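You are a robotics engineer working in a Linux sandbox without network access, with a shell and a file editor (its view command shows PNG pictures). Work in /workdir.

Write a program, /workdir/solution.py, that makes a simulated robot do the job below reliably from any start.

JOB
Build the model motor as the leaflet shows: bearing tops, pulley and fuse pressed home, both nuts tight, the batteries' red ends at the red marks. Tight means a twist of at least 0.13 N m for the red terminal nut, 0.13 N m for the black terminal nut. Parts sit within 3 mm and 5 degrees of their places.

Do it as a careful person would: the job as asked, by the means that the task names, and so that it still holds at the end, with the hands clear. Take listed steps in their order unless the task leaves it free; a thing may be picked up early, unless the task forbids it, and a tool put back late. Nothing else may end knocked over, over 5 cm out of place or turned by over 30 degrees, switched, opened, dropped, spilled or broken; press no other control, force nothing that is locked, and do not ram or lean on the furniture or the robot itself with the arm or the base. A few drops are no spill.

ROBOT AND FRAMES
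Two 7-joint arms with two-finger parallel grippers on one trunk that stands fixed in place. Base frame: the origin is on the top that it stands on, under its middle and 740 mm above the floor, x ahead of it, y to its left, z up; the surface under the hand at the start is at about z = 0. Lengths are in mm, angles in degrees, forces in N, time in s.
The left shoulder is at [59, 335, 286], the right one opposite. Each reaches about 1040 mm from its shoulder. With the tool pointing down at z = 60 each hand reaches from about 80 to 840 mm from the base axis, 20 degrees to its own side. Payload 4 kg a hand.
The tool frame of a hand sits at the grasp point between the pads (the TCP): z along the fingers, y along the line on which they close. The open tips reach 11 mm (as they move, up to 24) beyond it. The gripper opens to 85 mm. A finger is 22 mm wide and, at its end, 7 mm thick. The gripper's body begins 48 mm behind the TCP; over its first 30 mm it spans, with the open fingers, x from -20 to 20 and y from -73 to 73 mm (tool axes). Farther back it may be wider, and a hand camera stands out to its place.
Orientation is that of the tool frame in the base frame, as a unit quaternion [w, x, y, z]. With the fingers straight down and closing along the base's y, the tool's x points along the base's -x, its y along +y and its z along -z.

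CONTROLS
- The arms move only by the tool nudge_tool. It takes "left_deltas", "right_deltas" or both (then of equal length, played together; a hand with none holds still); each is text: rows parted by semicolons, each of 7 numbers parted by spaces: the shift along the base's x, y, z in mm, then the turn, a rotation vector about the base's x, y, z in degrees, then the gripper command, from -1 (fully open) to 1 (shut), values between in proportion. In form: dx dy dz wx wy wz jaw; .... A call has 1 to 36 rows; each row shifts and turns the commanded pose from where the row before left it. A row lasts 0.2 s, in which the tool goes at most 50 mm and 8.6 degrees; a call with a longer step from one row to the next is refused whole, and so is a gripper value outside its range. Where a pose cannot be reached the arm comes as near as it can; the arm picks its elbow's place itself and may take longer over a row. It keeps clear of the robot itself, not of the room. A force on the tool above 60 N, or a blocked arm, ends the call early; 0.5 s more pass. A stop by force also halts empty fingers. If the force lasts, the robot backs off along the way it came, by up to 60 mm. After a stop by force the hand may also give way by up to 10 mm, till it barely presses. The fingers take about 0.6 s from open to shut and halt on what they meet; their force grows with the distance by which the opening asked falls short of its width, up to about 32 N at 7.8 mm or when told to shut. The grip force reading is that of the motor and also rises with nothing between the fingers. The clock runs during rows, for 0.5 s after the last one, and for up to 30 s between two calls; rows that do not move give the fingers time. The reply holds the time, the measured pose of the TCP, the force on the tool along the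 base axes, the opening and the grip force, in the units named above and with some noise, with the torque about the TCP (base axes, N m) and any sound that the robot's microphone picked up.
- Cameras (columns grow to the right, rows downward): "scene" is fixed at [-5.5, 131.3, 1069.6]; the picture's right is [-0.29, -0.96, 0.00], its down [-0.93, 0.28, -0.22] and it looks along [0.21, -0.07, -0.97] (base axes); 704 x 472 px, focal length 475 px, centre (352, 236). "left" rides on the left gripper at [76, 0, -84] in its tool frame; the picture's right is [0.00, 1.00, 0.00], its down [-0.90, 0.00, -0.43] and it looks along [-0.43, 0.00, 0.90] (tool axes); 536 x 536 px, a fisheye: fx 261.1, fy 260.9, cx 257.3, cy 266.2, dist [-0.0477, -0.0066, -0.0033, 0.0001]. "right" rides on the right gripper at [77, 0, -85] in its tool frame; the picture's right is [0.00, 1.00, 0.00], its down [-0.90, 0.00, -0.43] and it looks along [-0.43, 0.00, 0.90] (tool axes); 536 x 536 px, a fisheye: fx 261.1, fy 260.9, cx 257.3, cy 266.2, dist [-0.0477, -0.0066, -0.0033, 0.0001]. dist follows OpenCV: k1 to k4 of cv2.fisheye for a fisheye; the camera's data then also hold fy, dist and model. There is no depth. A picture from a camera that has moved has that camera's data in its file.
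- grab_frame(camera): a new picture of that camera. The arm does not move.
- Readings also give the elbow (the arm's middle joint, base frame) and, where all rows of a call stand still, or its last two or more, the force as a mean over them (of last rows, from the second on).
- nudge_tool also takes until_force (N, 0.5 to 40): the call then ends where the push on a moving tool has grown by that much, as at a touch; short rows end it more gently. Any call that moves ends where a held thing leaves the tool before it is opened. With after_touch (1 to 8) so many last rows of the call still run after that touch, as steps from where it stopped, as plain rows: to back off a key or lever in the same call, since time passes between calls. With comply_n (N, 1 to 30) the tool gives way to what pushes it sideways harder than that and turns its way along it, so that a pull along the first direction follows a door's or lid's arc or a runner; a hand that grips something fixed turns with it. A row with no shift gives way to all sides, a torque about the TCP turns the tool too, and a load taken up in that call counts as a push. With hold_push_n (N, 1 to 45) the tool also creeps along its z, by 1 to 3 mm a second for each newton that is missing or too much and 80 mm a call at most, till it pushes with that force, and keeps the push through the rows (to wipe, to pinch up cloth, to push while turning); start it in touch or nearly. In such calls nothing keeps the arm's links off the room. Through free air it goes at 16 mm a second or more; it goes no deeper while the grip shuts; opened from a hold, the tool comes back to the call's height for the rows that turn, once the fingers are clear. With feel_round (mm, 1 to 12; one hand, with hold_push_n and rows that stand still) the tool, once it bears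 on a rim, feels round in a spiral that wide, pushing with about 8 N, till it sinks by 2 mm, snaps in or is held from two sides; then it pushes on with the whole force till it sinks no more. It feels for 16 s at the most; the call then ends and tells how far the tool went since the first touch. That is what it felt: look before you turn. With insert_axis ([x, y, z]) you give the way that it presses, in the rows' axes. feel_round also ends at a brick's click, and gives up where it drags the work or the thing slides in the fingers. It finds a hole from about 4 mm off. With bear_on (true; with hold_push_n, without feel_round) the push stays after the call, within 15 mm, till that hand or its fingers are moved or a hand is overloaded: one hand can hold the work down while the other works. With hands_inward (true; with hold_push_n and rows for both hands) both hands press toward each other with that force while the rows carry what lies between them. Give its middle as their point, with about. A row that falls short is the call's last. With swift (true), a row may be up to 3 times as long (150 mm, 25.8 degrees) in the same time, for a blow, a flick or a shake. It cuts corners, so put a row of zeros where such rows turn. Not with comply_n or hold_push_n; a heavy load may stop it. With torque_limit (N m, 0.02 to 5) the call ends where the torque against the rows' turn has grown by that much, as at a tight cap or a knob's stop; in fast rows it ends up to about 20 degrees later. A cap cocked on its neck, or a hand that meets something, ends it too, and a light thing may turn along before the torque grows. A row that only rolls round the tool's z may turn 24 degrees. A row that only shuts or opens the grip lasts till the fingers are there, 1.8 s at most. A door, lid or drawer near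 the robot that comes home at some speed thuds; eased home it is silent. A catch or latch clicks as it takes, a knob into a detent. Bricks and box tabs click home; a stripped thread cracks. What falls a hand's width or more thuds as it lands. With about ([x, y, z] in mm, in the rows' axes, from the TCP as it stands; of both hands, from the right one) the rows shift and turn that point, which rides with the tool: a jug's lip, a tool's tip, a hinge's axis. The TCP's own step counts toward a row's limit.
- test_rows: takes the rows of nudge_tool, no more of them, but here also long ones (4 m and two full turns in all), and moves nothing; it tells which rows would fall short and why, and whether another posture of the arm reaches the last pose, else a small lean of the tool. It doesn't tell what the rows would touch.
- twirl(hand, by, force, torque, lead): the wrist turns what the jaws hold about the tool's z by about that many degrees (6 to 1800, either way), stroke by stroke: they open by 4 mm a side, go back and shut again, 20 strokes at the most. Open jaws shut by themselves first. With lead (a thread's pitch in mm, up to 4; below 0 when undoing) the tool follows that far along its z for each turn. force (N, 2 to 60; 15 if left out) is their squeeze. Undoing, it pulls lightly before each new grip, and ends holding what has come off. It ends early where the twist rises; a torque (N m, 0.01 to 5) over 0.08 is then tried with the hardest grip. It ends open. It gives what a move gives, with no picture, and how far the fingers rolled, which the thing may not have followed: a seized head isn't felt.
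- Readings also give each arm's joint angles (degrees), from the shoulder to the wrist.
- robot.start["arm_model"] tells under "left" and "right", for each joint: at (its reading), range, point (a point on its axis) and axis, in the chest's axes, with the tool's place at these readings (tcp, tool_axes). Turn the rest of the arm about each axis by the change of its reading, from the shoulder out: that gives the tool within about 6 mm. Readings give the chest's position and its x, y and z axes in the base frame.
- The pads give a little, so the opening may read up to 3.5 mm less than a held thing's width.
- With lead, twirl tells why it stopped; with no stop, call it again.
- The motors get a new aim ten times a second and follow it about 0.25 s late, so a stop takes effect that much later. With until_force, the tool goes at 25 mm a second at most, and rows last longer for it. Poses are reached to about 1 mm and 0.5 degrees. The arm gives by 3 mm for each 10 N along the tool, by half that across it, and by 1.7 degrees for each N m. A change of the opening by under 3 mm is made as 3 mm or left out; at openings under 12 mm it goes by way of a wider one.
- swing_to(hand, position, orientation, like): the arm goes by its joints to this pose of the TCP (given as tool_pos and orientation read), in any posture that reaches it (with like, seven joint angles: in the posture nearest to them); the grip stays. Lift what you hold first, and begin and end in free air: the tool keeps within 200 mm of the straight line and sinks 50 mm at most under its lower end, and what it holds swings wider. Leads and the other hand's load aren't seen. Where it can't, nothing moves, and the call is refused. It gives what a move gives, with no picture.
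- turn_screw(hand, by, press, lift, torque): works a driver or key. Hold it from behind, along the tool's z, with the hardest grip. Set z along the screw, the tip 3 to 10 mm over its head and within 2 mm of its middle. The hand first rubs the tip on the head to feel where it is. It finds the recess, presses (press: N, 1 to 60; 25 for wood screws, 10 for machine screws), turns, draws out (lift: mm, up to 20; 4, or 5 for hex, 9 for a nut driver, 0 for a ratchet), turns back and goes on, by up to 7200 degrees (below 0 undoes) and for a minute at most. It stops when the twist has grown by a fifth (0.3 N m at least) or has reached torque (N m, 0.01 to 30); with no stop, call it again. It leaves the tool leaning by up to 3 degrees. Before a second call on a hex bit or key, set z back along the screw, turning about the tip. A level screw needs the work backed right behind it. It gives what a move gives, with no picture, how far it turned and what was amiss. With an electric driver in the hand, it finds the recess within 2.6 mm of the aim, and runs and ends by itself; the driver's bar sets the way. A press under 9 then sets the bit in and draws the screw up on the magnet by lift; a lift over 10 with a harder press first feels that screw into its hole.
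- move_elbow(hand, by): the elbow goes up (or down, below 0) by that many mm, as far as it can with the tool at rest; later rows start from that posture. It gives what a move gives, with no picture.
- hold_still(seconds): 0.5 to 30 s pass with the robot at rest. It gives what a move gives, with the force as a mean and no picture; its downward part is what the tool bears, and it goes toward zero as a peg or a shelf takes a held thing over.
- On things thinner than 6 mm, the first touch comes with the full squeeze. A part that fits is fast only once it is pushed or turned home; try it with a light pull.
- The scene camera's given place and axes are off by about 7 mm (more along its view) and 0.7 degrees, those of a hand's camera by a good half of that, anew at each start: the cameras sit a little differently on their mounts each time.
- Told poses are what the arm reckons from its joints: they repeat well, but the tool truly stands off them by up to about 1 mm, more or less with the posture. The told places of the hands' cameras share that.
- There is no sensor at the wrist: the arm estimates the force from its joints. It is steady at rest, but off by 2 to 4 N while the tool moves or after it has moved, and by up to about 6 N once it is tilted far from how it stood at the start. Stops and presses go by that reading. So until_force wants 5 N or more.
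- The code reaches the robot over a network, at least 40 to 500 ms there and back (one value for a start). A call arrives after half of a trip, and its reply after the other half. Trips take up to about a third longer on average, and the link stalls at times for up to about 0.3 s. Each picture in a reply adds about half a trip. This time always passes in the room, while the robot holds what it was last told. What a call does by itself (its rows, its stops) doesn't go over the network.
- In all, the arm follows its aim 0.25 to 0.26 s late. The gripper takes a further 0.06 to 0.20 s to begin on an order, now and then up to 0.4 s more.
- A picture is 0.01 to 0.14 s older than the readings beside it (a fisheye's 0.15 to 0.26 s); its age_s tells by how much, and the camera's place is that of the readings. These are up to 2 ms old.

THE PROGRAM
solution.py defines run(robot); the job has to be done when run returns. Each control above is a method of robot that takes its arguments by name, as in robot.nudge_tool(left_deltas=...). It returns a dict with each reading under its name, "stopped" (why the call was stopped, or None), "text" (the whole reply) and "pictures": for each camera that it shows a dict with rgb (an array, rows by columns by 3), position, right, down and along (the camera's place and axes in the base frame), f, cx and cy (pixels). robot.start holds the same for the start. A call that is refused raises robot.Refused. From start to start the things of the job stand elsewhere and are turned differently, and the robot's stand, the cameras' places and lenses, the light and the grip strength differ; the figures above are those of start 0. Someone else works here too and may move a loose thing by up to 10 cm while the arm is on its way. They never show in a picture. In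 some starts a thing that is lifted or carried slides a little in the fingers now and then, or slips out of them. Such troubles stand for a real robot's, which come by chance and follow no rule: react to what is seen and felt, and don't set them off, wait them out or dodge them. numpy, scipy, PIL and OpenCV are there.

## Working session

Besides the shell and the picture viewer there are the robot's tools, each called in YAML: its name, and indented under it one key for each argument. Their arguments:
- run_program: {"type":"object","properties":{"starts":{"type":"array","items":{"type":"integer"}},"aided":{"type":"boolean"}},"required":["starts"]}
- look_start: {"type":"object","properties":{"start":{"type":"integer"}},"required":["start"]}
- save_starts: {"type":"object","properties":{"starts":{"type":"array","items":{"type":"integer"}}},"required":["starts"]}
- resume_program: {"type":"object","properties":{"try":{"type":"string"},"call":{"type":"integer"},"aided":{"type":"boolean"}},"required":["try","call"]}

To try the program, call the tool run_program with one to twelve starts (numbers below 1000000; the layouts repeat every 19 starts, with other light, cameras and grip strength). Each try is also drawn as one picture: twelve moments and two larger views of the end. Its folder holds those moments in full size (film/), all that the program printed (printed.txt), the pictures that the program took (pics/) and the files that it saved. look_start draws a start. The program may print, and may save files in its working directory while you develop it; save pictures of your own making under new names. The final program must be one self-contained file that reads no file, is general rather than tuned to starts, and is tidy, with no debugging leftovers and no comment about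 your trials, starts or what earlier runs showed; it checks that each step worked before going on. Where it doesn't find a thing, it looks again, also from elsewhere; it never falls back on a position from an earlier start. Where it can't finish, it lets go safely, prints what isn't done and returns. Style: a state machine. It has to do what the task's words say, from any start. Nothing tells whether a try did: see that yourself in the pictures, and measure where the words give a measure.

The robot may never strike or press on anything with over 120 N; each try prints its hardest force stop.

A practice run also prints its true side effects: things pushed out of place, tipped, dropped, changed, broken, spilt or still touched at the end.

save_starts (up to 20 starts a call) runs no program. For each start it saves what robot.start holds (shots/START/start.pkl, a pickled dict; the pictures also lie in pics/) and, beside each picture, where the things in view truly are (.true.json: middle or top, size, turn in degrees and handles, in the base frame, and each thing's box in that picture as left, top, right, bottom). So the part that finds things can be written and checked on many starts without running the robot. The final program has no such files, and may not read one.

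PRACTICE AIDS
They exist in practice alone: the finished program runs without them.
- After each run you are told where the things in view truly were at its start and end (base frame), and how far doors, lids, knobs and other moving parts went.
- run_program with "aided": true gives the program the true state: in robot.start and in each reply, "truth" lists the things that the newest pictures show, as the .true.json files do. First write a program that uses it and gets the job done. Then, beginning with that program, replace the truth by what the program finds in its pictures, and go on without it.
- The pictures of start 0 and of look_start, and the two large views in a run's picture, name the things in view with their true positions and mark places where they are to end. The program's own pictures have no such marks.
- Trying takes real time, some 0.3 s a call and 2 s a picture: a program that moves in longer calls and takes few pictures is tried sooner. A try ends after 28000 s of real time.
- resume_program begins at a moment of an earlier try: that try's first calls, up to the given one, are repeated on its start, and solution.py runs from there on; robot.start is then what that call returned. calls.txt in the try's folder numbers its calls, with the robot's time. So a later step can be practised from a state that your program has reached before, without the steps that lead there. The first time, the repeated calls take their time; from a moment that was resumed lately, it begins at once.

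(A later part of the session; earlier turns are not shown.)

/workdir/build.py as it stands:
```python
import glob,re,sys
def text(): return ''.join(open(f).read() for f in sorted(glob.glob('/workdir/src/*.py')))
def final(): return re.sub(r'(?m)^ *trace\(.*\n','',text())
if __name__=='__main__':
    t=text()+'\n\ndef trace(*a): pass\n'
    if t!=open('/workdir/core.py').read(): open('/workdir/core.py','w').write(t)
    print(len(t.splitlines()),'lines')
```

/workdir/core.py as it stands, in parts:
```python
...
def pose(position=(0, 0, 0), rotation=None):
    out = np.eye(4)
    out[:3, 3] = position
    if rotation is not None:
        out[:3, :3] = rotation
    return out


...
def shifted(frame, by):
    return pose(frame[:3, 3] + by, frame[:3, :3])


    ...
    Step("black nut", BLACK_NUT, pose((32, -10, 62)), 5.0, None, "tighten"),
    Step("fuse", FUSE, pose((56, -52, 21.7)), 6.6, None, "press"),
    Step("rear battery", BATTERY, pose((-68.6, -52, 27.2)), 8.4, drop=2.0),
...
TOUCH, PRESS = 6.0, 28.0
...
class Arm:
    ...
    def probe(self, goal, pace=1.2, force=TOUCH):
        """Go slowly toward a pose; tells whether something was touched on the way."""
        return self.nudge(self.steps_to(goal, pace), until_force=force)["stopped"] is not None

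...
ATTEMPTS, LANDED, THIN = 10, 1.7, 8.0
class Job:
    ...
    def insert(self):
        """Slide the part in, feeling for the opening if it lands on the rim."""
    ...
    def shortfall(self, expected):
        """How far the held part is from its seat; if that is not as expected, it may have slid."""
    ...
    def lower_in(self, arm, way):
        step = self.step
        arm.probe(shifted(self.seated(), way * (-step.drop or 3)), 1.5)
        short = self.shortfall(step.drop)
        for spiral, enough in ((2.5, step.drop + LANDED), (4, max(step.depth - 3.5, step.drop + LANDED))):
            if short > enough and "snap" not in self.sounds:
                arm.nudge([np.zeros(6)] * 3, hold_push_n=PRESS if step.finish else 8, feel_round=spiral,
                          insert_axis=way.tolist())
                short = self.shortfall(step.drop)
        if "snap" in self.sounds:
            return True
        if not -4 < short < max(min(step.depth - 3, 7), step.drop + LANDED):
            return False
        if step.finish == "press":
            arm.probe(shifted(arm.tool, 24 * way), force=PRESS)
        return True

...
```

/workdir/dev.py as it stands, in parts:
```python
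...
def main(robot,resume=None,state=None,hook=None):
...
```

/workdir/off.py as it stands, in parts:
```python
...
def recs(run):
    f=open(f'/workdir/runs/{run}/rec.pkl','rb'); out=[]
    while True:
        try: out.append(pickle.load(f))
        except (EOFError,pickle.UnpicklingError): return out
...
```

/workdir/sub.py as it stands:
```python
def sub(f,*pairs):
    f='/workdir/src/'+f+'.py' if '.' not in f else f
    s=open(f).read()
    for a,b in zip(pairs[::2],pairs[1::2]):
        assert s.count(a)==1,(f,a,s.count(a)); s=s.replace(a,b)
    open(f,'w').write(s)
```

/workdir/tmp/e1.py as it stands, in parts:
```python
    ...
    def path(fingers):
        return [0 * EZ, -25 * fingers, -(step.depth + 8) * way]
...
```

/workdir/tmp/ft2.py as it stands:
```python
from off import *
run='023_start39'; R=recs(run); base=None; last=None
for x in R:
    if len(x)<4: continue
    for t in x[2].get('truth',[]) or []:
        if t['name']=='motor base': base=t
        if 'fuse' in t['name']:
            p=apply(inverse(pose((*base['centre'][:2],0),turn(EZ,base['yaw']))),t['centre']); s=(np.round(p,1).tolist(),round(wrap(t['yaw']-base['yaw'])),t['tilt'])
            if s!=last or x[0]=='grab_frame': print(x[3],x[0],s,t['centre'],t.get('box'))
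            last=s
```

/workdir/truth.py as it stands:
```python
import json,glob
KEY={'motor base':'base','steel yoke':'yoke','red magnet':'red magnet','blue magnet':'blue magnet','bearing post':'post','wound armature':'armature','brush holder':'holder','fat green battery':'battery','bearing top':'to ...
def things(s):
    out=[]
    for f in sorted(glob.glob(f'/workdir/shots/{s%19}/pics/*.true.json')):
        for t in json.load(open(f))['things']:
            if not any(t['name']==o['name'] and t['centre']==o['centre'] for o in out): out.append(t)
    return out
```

```bash
cd /workdir && cat > tmp/x.py <<'EOF'
from off import *
R=recs('024_start39')
for x in R:
    if len(x)>3 and x[0]=='grab_frame': print(x[3],[t['name'] for t in x[2].get('truth',[])])
R=recs('023_start39')
for x in R:
    if len(x)>3 and x[0]=='grab_frame' and 760<x[3]<800: print(x[3],[t['name'] for t in x[2].get('truth',[])])
EOF
./py tmp/x.py; ./py tmp/ft2.py | cut -c1-150; ls runs/024_start39 runs/024_start39/v
```

```text
773 ['motor base', 'steel yoke', 'red magnet', 'blue magnet', 'bearing post', 'bearing post', 'wound armature', 'brush holder', 'brush holder', 'fat green battery', 'fat green battery', 'bearing top', 'bearing top', 'orange pulley', 'red terminal nut', 'black terminal nut']
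777 ['motor base', 'steel yoke', 'red magnet', 'blue magnet', 'bearing post', 'bearing post', 'wound armature', 'brush holder', 'brush holder', 'fat green battery', 'fat green battery', 'bearing top', 'bearing top', 'orange pulley', 'red terminal nut', 'black terminal nut']
780 ['motor base', 'steel yoke', 'red magnet', 'blue magnet', 'bearing post', 'bearing post', 'wound armature', 'brush holder', 'brush holder', 'fat green battery', 'fat green battery', 'bearing top', 'bearing top', 'orange pulley', 'red terminal nut', 'black terminal nut']
787 ['motor base', 'steel yoke', 'red magnet', 'blue magnet', 'bearing post', 'bearing post', 'wound armature', 'brush holder', 'brush holder', 'fat green battery', 'fat green battery', 'bearing top', 'bearing top', 'orange pulley', 'red terminal nut', 'black terminal nut']
797 ['motor base', 'steel yoke', 'red magnet', 'blue magnet', 'bearing post', 'bearing post', 'wound armature', 'brush holder', 'brush holder', 'fat green battery', 'fat green battery', 'bearing top', 'bearing top', 'orange pulley', 'red terminal nut', 'black terminal nut']
802 ['motor base', 'steel yoke', 'red magnet', 'blue magnet', 'bearing post', 'bearing post', 'wound armature', 'brush holder', 'brush holder', 'fat green battery', 'fat green battery', 'bearing top', 'bearing top', 'orange pulley', 'red terminal nut', 'black terminal nut']
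764 ['motor base', 'steel yoke', 'red magnet', 'blue magnet', 'bearing post', 'bearing post', 'wound armature', 'brush holder', 'brush holder', 'fat green battery', 'fat green battery', 'bearing top', 'bearing top', 'red terminal nut', 'black terminal nut', 'yellow fuse']
770 ['motor base', 'steel yoke', 'red magnet', 'blue magnet', 'bearing post', 'bearing post', 'wound armature', 'brush holder', 'brush holder', 'fat green battery', 'fat green battery', 'bearing top', 'bearing top', 'orange pulley', 'red terminal nut', 'black terminal nut']
773 ['motor base', 'steel yoke', 'red magnet', 'blue magnet', 'bearing post', 'bearing post', 'wound armature', 'brush holder', 'brush holder', 'fat green battery', 'fat green battery', 'bearing top', 'bearing top', 'red terminal nut', 'black terminal nut', 'yellow fuse']
777 ['motor base', 'steel yoke', 'red magnet', 'blue magnet', 'bearing post', 'bearing post', 'wound armature', 'brush holder', 'brush holder', 'fat green battery', 'fat green battery', 'bearing top', 'bearing top', 'orange pulley', 'red terminal nut', 'black terminal nut']
780 ['motor base', 'steel yoke', 'red magnet', 'blue magnet', 'bearing post', 'bearing post', 'wound armature', 'brush holder', 'brush holder', 'fat green battery', 'fat green battery', 'bearing top', 'bearing top', 'red terminal nut', 'black terminal nut', 'yellow fuse']
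790 ['motor base', 'steel yoke', 'red magnet', 'blue magnet', 'bearing post', 'bearing post', 'wound armature', 'brush holder', 'brush holder', 'fat green battery', 'fat green battery', 'bearing top', 'bearing top', 'orange pulley', 'red terminal nut', 'black terminal nut']
795 ['motor base', 'steel yoke', 'red magnet', 'blue magnet', 'bearing post', 'bearing post', 'wound armature', 'brush holder', 'brush holder', 'fat green battery', 'fat green battery', 'bearing top', 'bearing top', 'orange pulley', 'red terminal nut', 'black terminal nut']
25 grab_frame ([-104.9, -368.0, 8.0], -60, 90) [455.0, 376.0, 8.0] None
30 grab_frame ([-104.9, -368.0, 8.0], -60, 90) [455.0, 376.0, 8.0] None
41 grab_frame ([-104.9, -368.0, 8.0], -60, 90) [455.0, 376.0, 8.0] None
46 grab_frame ([-104.9, -368.0, 8.0], -60, 90) [455.0, 376.0, 8.0] None
52 grab_frame ([-104.9, -368.0, 8.0], -60, 90) [455.0, 376.0, 8.0] None
62 grab_frame ([-104.9, -368.0, 8.0], -60, 90) [455.0, 376.0, 8.0] None
67 grab_frame ([-104.9, -368.0, 8.0], -60, 90) [455.0, 376.0, 8.0] None
72 grab_frame ([-104.9, -368.0, 8.0], -60, 90) [455.0, 376.0, 8.0] None
88 grab_frame ([-104.9, -368.0, 8.0], -60, 90) [455.0, 376.0, 8.0] None
94 grab_frame ([-104.9, -368.0, 8.0], -60, 90) [455.0, 376.0, 8.0] None
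100 grab_frame ([-104.9, -368.0, 8.0], -60, 90) [455.0, 376.0, 8.0] None
108 grab_frame ([-104.9, -368.0, 8.0], -60, 90) [455.0, 376.0, 8.0] None
337 grab_frame ([-103.9, -367.8, 8.0], -60, 90) [455.0, 376.0, 8.0] None
349 grab_frame ([-103.9, -367.8, 8.0], -60, 90) [455.0, 376.0, 8.0] None
364 grab_frame ([-103.9, -367.8, 8.0], -60, 90) [455.0, 376.0, 8.0] None
374 grab_frame ([-103.9, -367.8, 8.0], -60, 90) [455.0, 376.0, 8.0] None
396 grab_frame ([-103.9, -367.8, 8.0], -60, 90) [455.0, 376.0, 8.0] None
399 grab_frame ([-103.9, -367.8, 8.0], -60, 90) [455.0, 376.0, 8.0] None
403 grab_frame ([-103.9, -367.8, 8.0], -60, 90) [455.0, 376.0, 8.0] None
406 grab_frame ([-103.9, -367.8, 8.0], -60, 90) [455.0, 376.0, 8.0] None
414 grab_frame ([-103.9, -367.8, 8.0], -60, 90) [455.0, 376.0, 8.0] None
417 grab_frame ([-103.9, -367.8, 8.0], -60, 90) [455.0, 376.0, 8.0] None
749 grab_frame ([-160.4, -109.9, 3.0], 57, 90) [450.0, 112.0, 3.0] None
756 grab_frame ([-160.4, -109.9, 3.0], 57, 90) [450.0, 112.0, 3.0] None
762 nudge_tool ([-160.6, -108.9, 3.0], 57, 90) [450.0, 111.0, 3.0] None
764 grab_frame ([-160.6, -108.9, 3.0], 57, 90) [450.0, 111.0, 3.0] None
765 nudge_tool ([-159.6, -108.7, 28.0], 57, 90) [449.0, 111.0, 28.0] None
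766 nudge_tool ([-159.6, -108.7, 116.0], 57, 90) [449.0, 111.0, 116.0] None
767 swing_to ([-53.9, -68.9, 141.0], 114, 56) [337.0, 96.0, 141.0] None
768 swing_to ([55.1, -51.9, 125.0], -180, 0) [227.0, 104.0, 125.0] None
773 grab_frame ([56.1, -51.7, 38.0], -179, 0) [226.0, 104.0, 38.0] None
774 nudge_tool ([56.1, -51.7, 33.0], -179, 0) [226.0, 104.0, 33.0] None
775 nudge_tool ([56.3, -52.7, 30.0], -179, 0) [226.0, 105.0, 30.0] None
780 grab_frame ([56.3, -52.7, 25.0], -180, 4) [226.0, 105.0, 25.0] None
781 nudge_tool ([56.3, -52.7, 25.0], -180, 2) [226.0, 105.0, 25.0] None
811 grab_frame ([56.3, -52.7, 25.0], -180, 2) [226.0, 105.0, 25.0] None
823 grab_frame ([56.3, -52.7, 25.0], -180, 2) [226.0, 105.0, 25.0] None
851 grab_frame ([56.3, -52.7, 25.0], -180, 2) [226.0, 105.0, 25.0] None
869 grab_frame ([56.3, -52.7, 25.0], -180, 2) [226.0, 105.0, 25.0] None
875 grab_frame ([56.3, -52.7, 25.0], -180, 2) [226.0, 105.0, 25.0] None
883 grab_frame ([56.3, -52.7, 25.0], -180, 2) [226.0, 105.0, 25.0] None
runs/024_start39:
calls.txt
ck
film
film.png
log.txt
pics
printed.txt
rec.pkl
solution.py
v

runs/024_start39/v:
0773.json
0773.png
0777.json
0777.png
0780.json
0780.png
0787.json
0787.png
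0797.json
0797.png
0802.json
0802.png
```

```bash
cd /workdir && for d in runs/0{17,18,19,20,21,22,23}_*; do awk -v d=$(basename $d) '/== insert fuse/{f=1; printf "%s: ", d; next} f&&/short|HEARD|TROUBLE|check fuse/{sub(/^\[[0-9]+ [0-9]+s\] /,""); printf "%s | ", $0} f&&/== choose|== recover/{f=0; print ""}' $d/log.txt; done | cut -c1-260
```

```text
020_start28: short 5.5 of 6.6 [0.49 0.19] | short 1.3 of 6.6 [-0.87 -0.69] | HEARD snap | TROUBLE the right arm fell 30 mm short: None | 
021_start19: short 6.1 of 6.6 [ 0.61 -0.36] | HEARD snap | short -4.0 of 6.6 [-0.46 -2.05] | check fuse [(0.7, 0.6), (0.65, 1.3), (0.74, 1.2)] [-0.  -0.5  0. ] | 
021_start22: short 6.7 of 6.6 [ 0.02 -0.27] | short -7.4 of 6.6 [ 1.94 -8.36] | TROUBLE the part would not go in | 
021_start33: short 5.8 of 6.6 [0.34 0.32] | HEARD snap | short -1.6 of 6.6 [-0.63 -1.53] | check fuse [(0.7, 0.9), (0.74, 2.2), (0.72, 1.3)] [-0.9 -0.2  0.1] | 
022_start22: short 5.7 of 6.6 [0.4 0.4] | HEARD snap | short -3.2 of 6.6 [ 0.41 -1.32] | check fuse [(0.63, 1.2), (0.65, 2.2), (0.72, 4.2)] [ 0.4 -1.   0. ] | 
022_start25: short -8.2 of 6.6 [-0.1  -0.25] | TROUBLE the part would not go in | 
022_start25: short 6.9 of 6.6 [ 0.37 -0.52] | HEARD snap | short -3.7 of 6.6 [-1.22 -2.14] | check fuse [(0.6, 0.8), (0.65, 2.6), (0.65, 1.6)] [ 0.3 -0.5 -0. ] | 
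022_start34: short 6.4 of 6.6 [0.15 0.25] | HEARD snap | short -1.2 of 6.6 [-1.3  -0.55] | check fuse [(0.64, 0.3), (0.67, 2.4), (0.68, 2.8)] [ 0.3 -0.2  0.1] | 
022_start35: short 7.1 of 6.6 [0.26 0.09] | HEARD snap | short -3.0 of 6.6 [0.05 1.19] | check fuse [(0.67, 0.9), (0.77, 1.6), (0.65, 2.5)] [-0.1  0.3  0.7] | 
022_start36: TROUBLE the base is not to be seen | 
022_start36: short -8.7 of 6.6 [-0.14 -0.12] | TROUBLE the part would not go in | 
022_start36: short 5.8 of 6.6 [0.23 0.13] | HEARD snap | short -3.1 of 6.6 [ 0.42 -1.6 ] | TROUBLE the left arm fell 83 mm short: None | 
022_start37: short 6.5 of 6.6 [0.3  0.11] | HEARD snap | short -2.3 of 6.6 [1.97 1.91] | TROUBLE the right arm fell 25 mm short: None | 
023_start39: short 6.5 of 6.6 [0.06 0.39] | HEARD snap | short -3.2 of 6.6 [0.87 2.68] | check fuse [(0.67, 1.0), (0.58, 2.6), (0.65, 2.0)] [-0. -1.  0.] | 
023_start40: short 9.2 of 6.6 [1.2  0.37] | short -0.0 of 6.6 [5.15 0.14] | check fuse [(0.41, 1.1), (0.48, 4.9), (0.43, 1.8)] [2.4 0.1 3.1] | check fuse [(0.26, 0.5), (0.55, 5.0), (0.38, 0.5)] [ 2.8 -0.   2.7] | TROUBLE the part is not in its seat | 
023_start40: short 4.0 of 6.6 [ 0.01 -0.13] | short 1.6 of 6.6 [ 3.94 -0.5 ] | check fuse [(0.5, 0.3), (0.61, 3.7), (0.49, 1.0)] [ 3.4 -0.1  1.5] | check fuse [(0.35, 0.5), (0.56, 4.1), (0.43, 1.7)] [3.6 0.  2.4] | TROUBLE the part is not in its seat | 
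023_start40: short 4.9 of 6.6 [-0.19 -0.68] | short 3.7 of 6.6 [3.01 2.45] | short -0.9 of 6.6 [0.63 6.14] | HEARD snap | check fuse [(0.64, 0.6), (0.6, 12.1), (0.64, 2.4)] [-0.4  0.1  0. ] | 
023_start43: short 6.1 of 6.6 [0.32 0.67] | HEARD snap | short -2.7 of 6.6 [0.18 1.45] | check fuse [(0.71, 1.0), (0.66, 3.0), (0.64, 2.0)] [-0. -1.  0.] | 
023_start45: short 6.0 of 6.6 [ 0.37 -0.31] | HEARD snap | short -3.5 of 6.6 [1.35 3.  ] | check fuse [(0.74, 1.4), (0.76, 2.3), (0.65, 1.8)] [-0.3 -1.3  0. ] | 
023_start47: short 6.2 of 6.6 [-0.18 -0.08] | HEARD snap | short -2.4 of 6.6 [-2.8   1.48] | check fuse [(0.66, 1.5), (0.7, 1.9), (0.65, 3.1)] [-0.3 -1.4 -0. ] | 
023_start48: short 6.7 of 6.6 [0.43 0.37] | HEARD snap | short -1.0 of 6.6 [-0.47  0.44] | check fuse [(0.67, 1.1), (0.72, 1.9), (0.7, 1.2)] [-0.5 -0.9  0. ] | 
```

```bash
cd /workdir && for d in runs/0{22,23}_*; do awk -v d=$(basename $d) '/== insert .*bearing top/{f=1; printf "%s: ", d; next} f&&/short|HEARD|TROUBLE|check/{sub(/^\[[0-9]+ [0-9]+s\] /,""); sub(/check.*top/,""); printf "%s | ", $0} f&&/== choose|== recover/{f=0; print ""}' $d/log.txt; done | cut -c1-220
```

```text
022_start20: short 4.1 of 6.0 [-0.14  0.34] | HEARD snap | short -0.5 of 6.0 [-0.22  0.65] |  [(0.88, 0.5), (0.89, 0.8), (0.85, 0.6)] [-0.4 -0.4 -0. ] | 
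022_start20: short 0.6 of 6.0 [-0.2  -0.34] | HEARD snap |  [(0.86, 0.2), (0.9, 0.5), (0.88, 0.7)] [-0.1 -0.1  0.1] | 
022_start21: short 4.1 of 6.0 [ 0.28 -0.4 ] | HEARD snap | short -0.7 of 6.0 [1.09 0.11] |  [(0.91, 0.6), (0.92, 0.7), (0.88, 0.6)] [-0.1  0.4 -0. ] | 
022_start21: short 0.4 of 6.0 [-0.13 -0.39] | HEARD snap |  [(0.82, 0.2), (0.83, 0.4), (0.8, 0.4)] [ 0.  -0.4 -0. ] | 
022_start22: short 1.3 of 6.0 [ 0.74 -0.17] | HEARD snap |  [(0.93, 0.4), (0.89, 1.0), (0.86, 1.1)] [-0.1 -0.2  0. ] | 
022_start22: short 0.9 of 6.0 [-0.33 -0.21] | HEARD snap |  [(0.85, 0.3), (0.87, 0.3), (0.77, 0.7)] [ 0.1 -0.3 -0. ] | 
022_start25: short 3.8 of 6.0 [0.23 0.41] | HEARD snap | short -0.2 of 6.0 [-0.03 -0.03] |  [(0.9, 0.6), (0.91, 0.8), (0.89, 0.8)] [-0.3 -0.3 -0.1] | 
022_start25: short 6.0 of 6.0 [ 0.5  -0.33] | HEARD snap | short 0.9 of 6.0 [0.73 0.43] |  [(0.81, 0.4), (0.83, 1.0), (0.83, 1.0)] [-0.1  0.1  0.1] | 
022_start34: short 4.7 of 6.0 [0.37 0.22] | HEARD snap | short 0.6 of 6.0 [-0.12 -0.14] |  [(0.9, 0.4), (0.9, 0.6), (0.87, 0.6)] [-0.1 -0.  -0. ] | 
022_start34: short 2.9 of 6.0 [-0.09 -0.87] | short -0.0 of 6.0 [0.95 0.74] | HEARD snap |  [(0.92, 0.2), (0.49, 10.3), (0.92, 0.6)] [-0.3 -0.   0.1] | 
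022_start35: short 4.6 of 6.0 [-0.13 -0.1 ] | HEARD snap | short -1.3 of 6.0 [-1.23  0.31] |  [(0.85, 0.2), (0.85, 0.6), (0.84, 0.3)] [-0.1  0.  -0. ] | 
022_start35: short 4.3 of 6.0 [0.14 0.26] | HEARD snap | short -0.3 of 6.0 [0.73 1.01] |  [(0.88, 0.3), (0.92, 0.4), (0.88, 0.6)] [-0.1  0.1  0. ] | 
022_start36: short 4.2 of 6.0 [-0.4   0.26] | HEARD snap | short -0.9 of 6.0 [-0.09  1.07] |  [(0.85, 0.2), (0.86, 0.5), (0.82, 0.7)] [0.  0.1 0. ] | 
022_start36: short 5.8 of 6.0 [0.05 0.48] | HEARD snap | short 0.6 of 6.0 [-0.86  1.11] |  [(0.83, 0.7), (0.91, 1.5), (0.9, 1.6)] [-0.3  0.1  0.2] | 
022_start37: short 4.3 of 6.0 [0.49 0.85] | short 0.6 of 6.0 [1.31 0.34] | HEARD snap |  [(0.91, 0.7), (0.88, 0.7), (0.84, 1.8)] [-0.2 -0.4  0. ] | 
022_start37: short 5.9 of 6.0 [0.03 1.63] | HEARD snap | short -0.2 of 6.0 [ 0.65 -2.27] |  [(0.83, 0.6), (0.88, 1.3), (0.86, 1.4)] [-0.3  0.1  0.1] | 
023_start39: short 4.6 of 6.0 [-0.17  0.04] | HEARD snap | short 0.1 of 6.0 [-0.2  -0.75] |  [(0.88, 0.4), (0.88, 0.6), (0.85, 0.6)] [-0.   0.1  0. ] | 
023_start39: short 2.4 of 6.0 [-0.38  0.04] | short 2.0 of 6.0 [1.77 0.07] | HEARD snap |  [(0.8, 0.2), (0.78, 0.8), (0.78, 1.3)] [ 0.  -0.   0.1] | 
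023_start40: short 4.5 of 6.0 [ 0.27 -0.08] | short 0.7 of 6.0 [2.04 0.13] | HEARD snap |  [(0.89, 0.7), (0.67, 18.8), (0.85, 0.9)] [-0.   0.2  0. ] | 
023_start40: short 0.3 of 6.0 [-0.65 -0.49] | HEARD snap |  [(0.87, 0.6), (0.89, 0.7), (0.87, 0.7)] [-0.3  0.1 -0. ] | 
023_start42: short 5.2 of 6.0 [-0.38 -0.31] | short 1.2 of 6.0 [0.52 0.92] | HEARD snap |  [(0.88, 0.4), (0.88, 0.8), (0.86, 0.4)] [ 0.   0.2 -0. ] | 
023_start42: short 4.3 of 6.0 [-0.11 -0.36] | HEARD snap | short -0.9 of 6.0 [0.19 1.07] |  [(0.89, 0.5), (0.91, 0.6), (0.89, 0.7)] [-0.   0.1  0.1] | 
023_start43: short 3.3 of 6.0 [-0.01  0.22] | short -0.1 of 6.0 [1.33 0.14] | HEARD snap |  [(0.89, 0.2), (0.87, 0.6), (0.81, 0.3)] [-0.3  0.1 -0. ] | 
023_start43: short 3.6 of 6.0 [ 0.35 -0.15] | short 0.6 of 6.0 [1.72 1.93] | HEARD snap |  [(0.91, 0.4), (0.89, 0.4), (0.9, 0.7)] [-0.4 -0.4  0.1] | 
023_start45: short 4.5 of 6.0 [-0.3  -0.45] | HEARD snap | short -0.7 of 6.0 [0.48 0.38] |  [(0.91, 0.2), (0.92, 0.3), (0.91, 0.4)] [-0.3 -0.2  0. ] | 
023_start45: short 3.7 of 6.0 [ 0.07 -0.94] | HEARD snap | short -0.6 of 6.0 [ 0.13 -0.76] |  [(0.87, 0.3), (0.89, 0.4), (0.87, 0.4)] [ 0.1  0.3 -0. ] | 
023_start47: short 3.2 of 6.0 [-0.64 -0.49] | short -0.5 of 6.0 [ 0.17 -0.48] | HEARD snap |  [(0.82, 0.6), (0.76, 1.1), (0.77, 0.9)] [-0.1 -0.2  0. ] | 
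023_start47: short 4.4 of 6.0 [-0.19 -0.52] | short 0.5 of 6.0 [ 0.95 -0.19] | HEARD snap |  [(0.88, 0.3), (0.86, 0.5), (0.86, 0.5)] [ 0.3 -0.1  0. ] | 
023_start48: short 1.4 of 6.0 [ 0.51 -0.78] | HEARD snap |  [(0.79, 0.6), (0.73, 0.6), (0.72, 0.7)] [-0.2 -0.5  0. ] | 
023_start48: short -0.8 of 6.0 [-0.14  0.38] | HEARD snap |  [(0.92, 0.4), (0.92, 0.5), (0.9, 0.5)] [-0.2  0.  -0. ] | 
```

```bash
cd /workdir && cat > tmp/e8.py <<'EOF'
import sys; sys.path.insert(0,'/workdir')
from sub import sub
sub('k_job','''        short = self.shortfall(step.drop)
        for spiral, enough in''','''        short = self.shortfall(step.drop)
        if step.finish == "press" and LANDED < short < step.depth - 0.5:
            arm.probe(shifted(arm.tool, 24 * way), force=PRESS)
            short = self.shortfall(step.drop)
        for spiral, enough in''')
sub('e_kit','''pose((56, -52, 21.7)), 6.6, None''','''pose((56, -52, 21.7)), 7.2, None''')
EOF
python tmp/e8.py && python build.py && cat > solution.py <<'EOF'
import sys; sys.path.insert(0,'/workdir'); import dev
def run(robot): dev.main(robot)
EOF
cat src/c_shape.py src/d_view.py
```

```text
2507 lines


# ---------------------------------------------------------------------------
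# Solid models: unions of boxes and cylinders, with their edges and skin
# ---------------------------------------------------------------------------

def ticks(low, high, spacing):
    count = max(1, int(round((high - low) / spacing)))
    return low + (np.arange(count) + 0.5) * (high - low) / count


class Box:
    """A box between the given x, y and z bounds; its upright edges may be rounded."""

    def __init__(self, x, y, z, colour, corner=0.0):
        self.low, self.high = np.sort(np.array([x, y, z], float), axis=1).T
        self.colour, self.corner = colour, corner

    def contains(self, points, margin=0.0):
        inside = ((points > self.low - margin) & (points < self.high + margin)).all(-1)
        if self.corner:
            out = np.maximum(self.low + self.corner - points, points - self.high + self.corner)
            inside &= np.linalg.norm(np.maximum(out[..., :2], 0), axis=-1) < self.corner + margin
        return inside

    def edges(self, spacing):
        """Rows of (point, normal of one face, normal of the other)."""
        rows, eye, ends = [], np.eye(3), (self.low, self.high)
        for a in range(2 if self.corner else 3):
            b, c = (a + 1) % 3, (a + 2) % 3
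            for i, j in np.ndindex(2, 2):
                for t in ticks(self.low[a] + self.corner, self.high[a] - self.corner, spacing):
                    rows.append([eye[a] * t + eye[b] * ends[i][b] + eye[c] * ends[j][c],
                                 eye[b] * (2 * i - 1), eye[c] * (2 * j - 1)])
        if self.corner:
            middle, half = (self.low + self.high) / 2, (self.high - self.low) / 2
            for angle in ticks(0, 2 * np.pi, np.pi / 4):
                out = np.array([np.cos(angle), np.sin(angle), 0])
                point = middle + np.sign(out) * (half - self.corner) + out * self.corner
                rows += [[point + EZ * half * side, out, EZ * side] for side in (-1, 1)]
        return rows

    def skin(self, spacing):
        """Rows of (point, normal)."""
        rows, eye = [], np.eye(3)
        for a in range(3):
            b, c = (a + 1) % 3, (a + 2) % 3
            for u in ticks(self.low[b], self.high[b], spacing):
                for v in ticks(self.low[c], self.high[c], spacing):
                    rows += [[eye[a] * end[a] + eye[b] * u + eye[c] * v, eye[a] * side]
                             for end, side in ((self.low, -1), (self.high, 1))]
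        return rows


class Cylinder:
    """A cylinder along the x, y or z axis (0, 1 or 2) through a point."""

    def __init__(self, axis, span, radius, colour, through=(0, 0, 0)):
        self.axis, self.radius, self.colour = axis, radius, colour
        self.across = [(axis + 1) % 3, (axis + 2) % 3]
        self.middle = np.array(through, float)
        self.middle[axis] = np.mean(span)
        half = np.full(3, float(radius))
        half[axis] = abs(span[1] - span[0]) / 2
        self.low, self.high = self.middle - half, self.middle + half

    def contains(self, points):
        radial = np.linalg.norm((points - self.middle)[..., self.across], axis=-1)
        along = points[..., self.axis]
        return (radial < self.radius) & (along > self.low[self.axis]) & (along < self.high[self.axis])

    def spokes(self, radius, spacing):
        angles = ticks(0, 2 * np.pi, min(spacing / radius, 0.8))
        out = np.zeros((len(angles), 3))
        out[:, self.across] = np.column_stack([np.cos(angles), np.sin(angles)])
        return out

    def faces(self):
        axis = np.eye(3)[self.axis]
        return [(self.middle + axis * (self.high - self.middle) * side, axis * side) for side in (-1, 1)]

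    def edges(self, spacing):
        return [[centre + out * self.radius, out, normal]
                for centre, normal in self.faces() for out in self.spokes(self.radius, spacing)]

    def skin(self, spacing):
        axis = np.eye(3)[self.axis]
        rows = [[self.middle + axis * (t - self.middle[self.axis]) + out * self.radius, out]
                for t in ticks(self.low[self.axis], self.high[self.axis], spacing)
                for out in self.spokes(self.radius, spacing)]
        return rows + [[centre + out * radius, normal] for centre, normal in self.faces()
                       for radius in ticks(0, self.radius, spacing)
                       for out in self.spokes(radius, spacing)]

    def flanks(self, eye, spacing):
        """Points and normals on the two lines where sight from the eye grazes the cylinder."""
        axis = np.eye(3)[self.axis]
        toward = (eye - self.middle) * (1 - axis)
        cosine = min(self.radius / max(np.linalg.norm(toward), 1e-6), 1.0)
        toward = unit(toward)
        sideways = np.cross(axis, toward) * np.sqrt(1 - cosine ** 2)
        along = ticks(self.low[self.axis], self.high[self.axis], spacing) - self.middle[self.axis]
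        normals = np.repeat([cosine * toward + sideways, cosine * toward - sideways], len(along), 0)
        return self.middle + np.tile(along, 2)[:, None] * axis + self.radius * normals, normals


def walls(centre, inner, thickness, z, colour):
    """The four walls round a rectangular pocket."""
    (x, y), a, b = centre, inner[0] / 2, inner[1] / 2
    t = thickness
    return ([Box((x + s * a, x + s * (a + t)), (y - b, y + b), z, colour) for s in (-1, 1)]
            + [Box((x - a - t, x + a + t), (y + s * b, y + s * (b + t)), z, colour) for s in (-1, 1)])


def disc(centre, radius, normal, colour):
    """A round patch on a face: a printed dot or the mouth of a hole."""
    axis = int(np.argmax(np.abs(normal)))
    return Cylinder(axis, (centre[axis], centre[axis] + 0.04 * normal[axis]), radius, colour, centre)


class Shape:
    """A union of solids, with sample points on its edges and on its skin."""

    def __init__(self, solids, spacing=2.0):
        self.solids, self.spacing = solids, spacing
        self.colours = np.array([s.colour for s in solids])
        self.bounds = np.array([[s.low, s.high] for s in solids])
        self.low, self.high = self.bounds[:, 0].min(0), self.bounds[:, 1].max(0)
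        self.middle = (self.low + self.high) / 2
        self.radius = float(np.linalg.norm(self.high - self.middle))

    def owner(self, points):
        """Index of the solid that holds each point, or -1."""
        found = np.full(points.shape[:-1], -1)
        for i, solid in enumerate(self.solids):
            found[solid.contains(points)] = i
        return found

    @cached_property
    def edges(self):
        """Points where the union has a crease or changes colour, tangents, and ways out."""
        rows = [s.edges(self.spacing) for s in self.solids]
        index = np.repeat(np.arange(len(rows)), [len(r) for r in rows])
        point, first, second = np.array(sum(rows, [])).transpose(1, 0, 2)
        a, b, c = (self.owner(point + 0.1 * side) for side in (first - second, second - first, first + second))
        convex = (a < 0) & (b < 0) & (c < 0)
        concave = (c >= 0) & ((a < 0) != (b < 0))
        seam = (c < 0) & ((a < 0) != (b < 0)) & (self.colours[np.maximum(a, b)] != self.colours[index])
        free = (first + second) * (c < 0)[:, None] + (first - second) * ((a < 0) * 1 - (b < 0))[:, None]
        keep = convex | concave | seam
        return point[keep], np.cross(first, second)[keep], unit(free)[keep]

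    @cached_property
    def skin(self):
        """Points on the surface, their normals and their colours."""
        rows = [s.skin(1.5 * self.spacing) for s in self.solids]
        point, normal = np.array(sum(rows, [])).transpose(1, 0, 2)
        under = self.owner(point - 0.01 * normal)
        keep = (self.owner(point + 0.01 * normal) < 0) & (under >= 0)
        return point[keep], normal[keep], self.colours[under[keep]]

    @cached_property
    def cloud(self):
        return np.vstack([self.edges[0], self.skin[0]])

    def entries(self, eye, way, margin=0.0):
        """For rays eye + t * way: the t at which each enters each solid (inf if it does not),
        and the axis of the flat face that it enters by (3 for a cylinder's side)."""
        way = np.where(np.abs(way) < 1e-9, 1e-9, way)
        near, far = [], []
        for k in range(3):
            a = (self.bounds[:, 0, k] - margin - eye[k]) / way[:, k, None]
            b = (self.bounds[:, 1, k] + margin - eye[k]) / way[:, k, None]
            near.append(np.minimum(a, b))
            far.append(np.maximum(a, b))
        enter = np.maximum(np.maximum(near[0], near[1]), near[2])
        leave = np.minimum(np.minimum(far[0], far[1]), far[2])
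        face = np.where(enter == near[0], 0, np.where(enter == near[1], 1, 2))
        for i, s in enumerate(self.solids):
            if isinstance(s, Cylinder):
                start, flat = (eye - s.middle)[s.across], way[:, s.across]
                square = (flat ** 2).sum(1)
                nearest = -(flat @ start) / square
                half = np.sqrt(np.maximum(nearest ** 2 - (start @ start - (s.radius + margin) ** 2) / square, 0))
                face[nearest - half > enter[:, i], i] = 3
                enter[:, i] = np.maximum(enter[:, i], nearest - half)
                leave[:, i] = np.minimum(leave[:, i], nearest + half)
            elif s.corner:
                inside = eye + way * (enter[:, i] + 0.3 * np.minimum(leave[:, i] - enter[:, i], 0.005))[:, None]
                middle = eye + way * ((enter[:, i] + leave[:, i]) / 2)[:, None]
                leave[~(s.contains(inside, margin) | s.contains(middle, margin)), i] = -1
        return np.where((enter < leave) & (leave > 0), enter, np.inf), face

    def hides(self, eye, points, margin=0.0):
        """Which points are hidden from the eye by this shape, grown by a margin."""
        return self.entries(eye, points - eye, margin)[0].min(1) < 1

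    def cast(self, eye, points):
        """Colour and normal of the surface seen in the direction of each point ('' for none)."""
        way = points - eye
        enter, face = self.entries(eye, way)
        rows, first = np.arange(len(way)), enter.argmin(1)
        enter, face = enter[rows, first], face[rows, first]
        hit = np.isfinite(enter)
        normal = -np.sign(way) * np.vstack([np.eye(3), np.zeros(3)])[face]
        for i, s in enumerate(self.solids):
            side = hit & (first == i) & (face == 3)
            if side.any():
                normal[side] = unit((eye + enter[side, None] * way[side] - s.middle) * (np.arange(3) != s.axis))
        return np.where(hit, self.colours[first], ""), normal

    def outline(self, eye):
        """The edge samples seen from the eye: points, tangents and directions across the edge."""
        point, tangent, free = ([v] for v in self.edges)
        for s in self.solids:
            if isinstance(s, Cylinder):
                flank, normal = s.flanks(eye, self.spacing)
                point.append(flank)
                free.append(normal)
                tangent.append(np.tile(np.eye(3)[s.axis], (len(flank), 1)))
        point, free, tangent = map(np.concatenate, (point, free, tangent))
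        seen = ~self.hides(eye, point + 0.1 * free)
        point, free, tangent = point[seen], free[seen], tangent[seen]
        across = unit(np.cross(tangent, point - eye))
        return point, tangent, across * np.where((across * free).sum(1) < 0, -1.0, 1.0)[:, None]


# ---------------------------------------------------------------------------
# Pictures, and fitting a shape's pose to the edges in them
# ---------------------------------------------------------------------------

SHINY = {"metal", "steel", "core", "brass", "hole"}

# Each material: boxes of hue (degrees), saturation and brightness (1 is the picture's median).
ANY = (-99, 399)
COPPER = (10, 35), (0.42, 2), (0.15, 9)
STEEL = [(ANY, (-1, 0.08), ANY), (ANY, (-1, 0.45), (-1, 0.6))]
COLOURS = {
    "red": [((-20, 14), (0.3, 2), (0.12, 9))],
    "sleeve": [((0, 22), (0.3, 2), (0.15, 9))],
    "copper": [COPPER],
    "orange": [((17, 43), (0.3, 2), (0.55, 9))],
    "brown": [((8, 50), (0.14, 0.6), (-1, 1.05))],
    "yellow": [((38, 72), (0.24, 2), (0.6, 9))],
    "brass": [((38, 72), (0.26, 2), (0.2, 9))],
    "green": [((135, 178), (0.3, 2), (0.1, 9))],
    "blue": [((211, 240), (0.4, 2), (0.1, 9))],
    "cream": [((15, 80), (0.04, 0.33), (0.7, 9)), (ANY, (-1, 0.12), (1.2, 9))],
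    "white": [((-10, 90), (-1, 0.25), (0.4, 9)), (ANY, (-1, 0.07), (1.1, 9)), (ANY, (-1, 0.13), (1.4, 9))],
    "dark": [(ANY, (-1, 0.38), (-1, 0.45)), (ANY, (-1, 0.06), (-1, 0.85))],
    "table": [((190, 225), (0.06, 0.4), (0.3, 9))],
    "steel": STEEL,
    "core": STEEL + [COPPER],
}


def sample(image, pixels):
    """Bilinear look-up of an image at an array of pixel positions."""
    flat = pixels.reshape(-1, 2).astype(np.float32)
    padded = np.resize(flat, (len(flat) // 256 + 1, 256, 2))
    values = cv2.remap(image, padded, None, cv2.INTER_LINEAR, borderMode=cv2.BORDER_REPLICATE)
    values = values.reshape(-1, *image.shape[2:])[:len(flat)]
    return values.reshape(*pixels.shape[:-1], *image.shape[2:])


def camera_pose(picture):
    directions = np.column_stack([picture["right"], picture["down"], picture["along"]])
    return pose(picture["position"], Rotation.from_matrix(directions).as_matrix())


class Lens:
    """How a camera really sits, as against what the robot tells."""

    def __init__(self):
        self.correction = np.eye(4)


class View:
    """One picture, with the camera's pose and the things that may block its sight."""

    def __init__(self, picture, lens, blockers=()):
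        self.rgb = np.array(picture["rgb"], np.uint8)
        self.told, self.lens, self.blockers = camera_pose(picture), lens, blockers
        self.focal = np.array([picture["f"], picture.get("fy", picture["f"])], float)
        self.centre = np.array([picture["cx"], picture["cy"]], float)
        self.fisheye = picture.get("model") == "fisheye"
        self.maps = {}
        self.bend = np.append(np.array(picture.get("dist", np.zeros(4)), float)[::-1], 1.0)

    @property
    @lru_cache(6)
    def image(self):
        return self.rgb.astype(np.float32)

    @property
    def camera(self):
        return self.told @ self.lens.correction

    @property
    def eye(self):
        return self.camera[:3, 3]

    @cached_property
    def tones(self):
        """Hue, saturation and relative brightness of each pixel."""
        height, width = self.rgb.shape[:2]
        grey = self.image[int(0.82 * height):int(0.93 * height), int(0.41 * width):int(0.56 * width)].mean((0, 1))
        balanced = (self.image + 3) * (grey[1] / grey) ** (0.6 * self.fisheye)
        hue, saturation, value = cv2.split(cv2.cvtColor(balanced, cv2.COLOR_RGB2HSV))
        usual = np.median(value[self.clear > 0.5])
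        return np.array([(hue + 60) % 360 - 60, saturation, value / usual], np.float16)

    @cached_property
    def clear(self):
        """1 for the pixels that show the room, 0 for those that show the hand or nothing."""
        height, width = self.rgb.shape[:2]
        pixels = np.dstack(np.meshgrid(np.arange(2, width, 4), np.arange(2, height, 4))).astype(float)
        seen = self.sees(self.eye + 400 * self.rays(pixels.reshape(-1, 2))).reshape(pixels.shape[:2])
        return cv2.resize(cv2.erode(seen.astype(np.float32), np.ones((3, 3))), (width, height))

    def likeness(self, colour):
        """How much each pixel looks like a material, from 0 to 1; unseen pixels are undecided."""
        if colour not in self.maps:
            tones = self.tones.astype(np.float32)
            like = np.max([np.prod([np.clip(np.minimum(tone - low, high - tone) / softness + 0.5, 0, 1)
                                    for tone, (low, high), softness in zip(tones, box, (8, 0.08, 0.25))], 0)
                           for box in COLOURS[colour]], 0)
            self.maps[colour] = np.uint8(255 * (like * self.clear + 0.3 * (1 - self.clear)))
        return self.maps[colour] / np.float32(255)

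    @property
    def roughness(self):
        """How sharply the picture changes at each pixel: small on the bare table and tray floors."""
        level = np.log(cv2.GaussianBlur(self.image, None, 1.0) + 15)
        return np.hypot(*(cv2.Sobel(level, -1, d, 1 - d) / 8 for d in (0, 1))).max(2)

    def project(self, points):
        local = apply(inverse(self.camera), points)
        if not self.fisheye:
            return self.centre + self.focal * local[..., :2] / np.maximum(local[..., 2:], 1e-6)
        radius = np.maximum(np.hypot(local[..., :1], local[..., 1:2]), 1e-9)
        angle = np.minimum(np.arctan2(radius, local[..., 2:]), 1.5)
        return self.centre + self.focal * local[..., :2] * angle * np.polyval(self.bend, angle ** 2) / radius

    def rays(self, pixels):
        flat = (np.asarray(pixels, float) - self.centre) / self.focal
        if not self.fisheye:
            return unit(np.concatenate([flat, np.ones_like(flat[..., :1])], -1)) @ self.camera[:3, :3].T
        bent = np.maximum(np.linalg.norm(flat, axis=-1, keepdims=True), 1e-9)
        angle = bent
        for _ in range(6):
            angle = np.minimum(bent / np.polyval(self.bend, angle ** 2), 1.5)
        return np.concatenate([flat * np.sin(angle) / bent, np.cos(angle)], -1) @ self.camera[:3, :3].T

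    def at_height(self, pixels, z):
        rays = self.rays(pixels)
        return self.eye + rays * ((z - self.eye[2]) / np.minimum(rays[..., 2:], -1e-3))

    def in_picture(self, pixels, border=8):
        size = np.array(self.rgb.shape[1::-1])
        inside = ((pixels > border) & (pixels < size - 1 - border)).all(-1)
        if self.fisheye:
            inside &= np.linalg.norm(pixels - self.centre, axis=-1) < 0.49 * size[0] - border
        return inside

    def sees(self, points, others=()):
        """Which points are in the picture and not behind a blocker or one of the others."""
        seen = self.in_picture(self.project(points))
        for shape, frame, margin in [*self.blockers, *others]:
            back = inverse(frame)
            eye, local = apply(back, self.eye), apply(back, points)
            aside = np.linalg.norm(np.cross(unit(local - eye), shape.middle - eye), axis=1)
            doubtful = seen & (aside < shape.radius + 2 * margin)
            if doubtful.any():
                seen[doubtful] = ~shape.hides(eye, local[doubtful], margin)
        return seen


def find_edges(image, pixels, normals, expected, reach):
    """Look along each normal for the nearest strong change in the expected direction of colour.

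    Gives its offset in pixels and its strength."""
    steps = np.arange(-reach - 1.5, reach + 1.6, 0.5)
    along = np.column_stack([-normals[:, 1], normals[:, 0]])
    line = pixels[:, None] + steps[:, None] * normals[:, None]
    profile = sum(sample(image, line + k * along[:, None]) for k in (-1, 0, 1)) / 3
    profile = (profile * expected[:, None]).sum(2)
    rise = np.maximum(profile[:, 4:] + profile[:, 3:-1] - profile[:, 1:-3] - profile[:, :-4], 0) / 3
    before, here, after = rise[:, :-2], rise[:, 1:-1], rise[:, 2:]
    offsets = steps[3:-3]
    merit = np.where((here >= before) & (here > after), np.sqrt(here), 0) / (1 + (offsets / reach) ** 2)
    rows, best = np.arange(len(pixels)), merit.argmax(1)
    before, here, after = before[rows, best], here[rows, best], after[rows, best]
    fine = 0.25 * (before - after) / np.minimum(before - 2 * here + after, -1e-6)
    return offsets[best] + np.clip(fine, -0.5, 0.5), np.where(merit[rows, best] > 0, here, 0)


def shade(normals, frame):
    """Rough brightness of faces that are lit from above."""
    return 0.58 + 0.42 * np.maximum(normals @ frame[2, :3], -0.3)


class Contour:
    """The edges and faces of a shape that one view should show at about a given pose."""

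    def __init__(self, shape, frame, view, others=()):
        eye = apply(inverse(frame), view.eye)
        point, tangent, across = shape.outline(eye)
        keep = view.sees(apply(frame, point + 0.6 * across), others)
        self.view, self.point, self.tangent, self.across = view, point[keep], tangent[keep], across[keep]
        self.sides = [shape.cast(eye, self.point + s * self.across) for s in (-0.3, 0.3)]
        skin, normal, _ = shape.skin
        facing = (unit(eye - skin) * normal).sum(1) > 0.2
        facing[facing] = ~shape.hides(eye, (skin + 0.1 * normal)[facing])
        facing[facing] = view.sees(apply(frame, skin[facing]), others)
        self.skin, self.skin_normal, self.skin_colour = (v[facing] for v in shape.skin)

    def place(self, frame):
        """Points in space, their pixels, the normals in the picture, and the pixels that each
        point moves along its normal for a shift along x, y and z."""
        points = apply(frame, self.point)
        pixels = self.view.project(points)
        rates = (self.view.project(points[:, None] + 0.1 * np.eye(3)) - pixels[:, None]) / 0.1
        along, across = (np.einsum("nk,nkp->np", v @ frame[:3, :3].T, rates) for v in (self.tangent, self.across))
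        normals = unit(np.column_stack([-along[:, 1], along[:, 0]]))
        normals *= np.where((normals * across).sum(1) < 0, -1.0, 1.0)[:, None]
        return points, pixels, normals, np.einsum("nkp,np->nk", rates, normals)

    def contrast(self, frame, pixels, normals, reach):
        """The change of colour to be expected across each edge.

        Matt faces take the colour that the picture shows for their material, shaded by their
        slope; holes are darker; background and shiny faces are read from beside the edge."""
        image = self.view.image
        seen = sample(image, self.view.project(apply(frame, self.skin))) / shade(self.skin_normal, frame)[:, None]
        materials = {name: np.median(seen[self.skin_colour == name], axis=0)
                     for name in set(self.skin_colour) - SHINY}
        tones = []
        for sign, (colour, normal) in zip((-1, 1), self.sides):
            tone = sample(image, pixels + sign * (1 + reach) * normals)
            for name, material in materials.items():
                tone[colour == name] = material * shade(normal[colour == name], frame)[:, None]
            tones.append(tone)
        for (colour, _), tone, other in zip(self.sides, tones, tones[::-1]):
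            tone[colour == "hole"] = 0.45 * other[colour == "hole"]
        return tones[1] - tones[0]

    def measure(self, frame, pivot, reach):
        """For each edge sample: how it moves with the pose, with a spread of bright into dark and
        with a swelling of the shape; then its offset, its weight, and how plain it should be."""
        points, pixels, normals, rates = self.place(frame)
        contrast = self.contrast(frame, pixels, normals, reach)
        offsets, strength = find_edges(self.view.image, pixels, normals, unit(contrast), reach)
        expected = np.clip(np.linalg.norm(contrast, axis=1) / 30 - 0.3, 0, 1)
        jacobian = np.column_stack([rates, np.cross(points - pivot, rates),
                                    np.tanh(2 * unit(contrast).sum(1)), self.sides[1][0] == ""])
        weights = expected * np.clip(strength / 15 - 0.15, 0, 1)
        return jacobian, offsets, weights, np.maximum(expected, 0.4 * jacobian[:, 7])


Fit = namedtuple("Fit", "frame support contours")


def fit(shape, frame, views, spread, reaches, others=(), prior=None, basis=np.eye(3)):
    """Move a shape onto the edges that the views show.

    spread holds three shifts and three turns, along and about the axes of basis, by which the
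    pose may well differ from the prior; reaches are the search widths in pixels, round by round.
    support tells what share of the expected edges was found."""
    prior = frame if prior is None else prior
    contours = [c for c in (Contour(shape, frame, v, others) for v in views) if len(c.point) > 5]
    if not contours:
        return Fit(frame, 0.0, contours)
    both = np.kron(np.eye(2), basis)
    stiffness = np.diag(np.full(8, 15.0))
    stiffness[:6, :6] = both @ np.diag(np.r_[spread[:3], np.radians(spread[3:])] ** -2.0) @ both.T
    for reach in reaches:
        pivot = apply(frame, shape.middle)
        jacobian, offsets, weights, expected = map(
            np.concatenate, zip(*(c.measure(frame, pivot, reach) for c in contours)))
        home = np.r_[apply(prior, shape.middle) - pivot, np.radians(rotvec(prior[:3, :3] @ frame[:3, :3].T)), 0, 0]
        step, misses = np.zeros(8), offsets
        for softness in (1.0, 0.6, 0.4, 0.3, 0.25, 0.25):
            weighted = jacobian.T * weights / (1 + (misses / (softness * reach)) ** 2)
            step = np.linalg.solve(weighted @ jacobian + stiffness, weighted @ offsets + stiffness @ home)
            misses = offsets - jacobian @ step
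        frame = pose(pivot) @ twist(step[:6]) @ pose(-pivot) @ frame
    support = (np.minimum(2 * weights, expected) * np.exp(-misses ** 2)).sum() / (expected.sum() + 3)
    return Fit(frame, float(support), contours)
```

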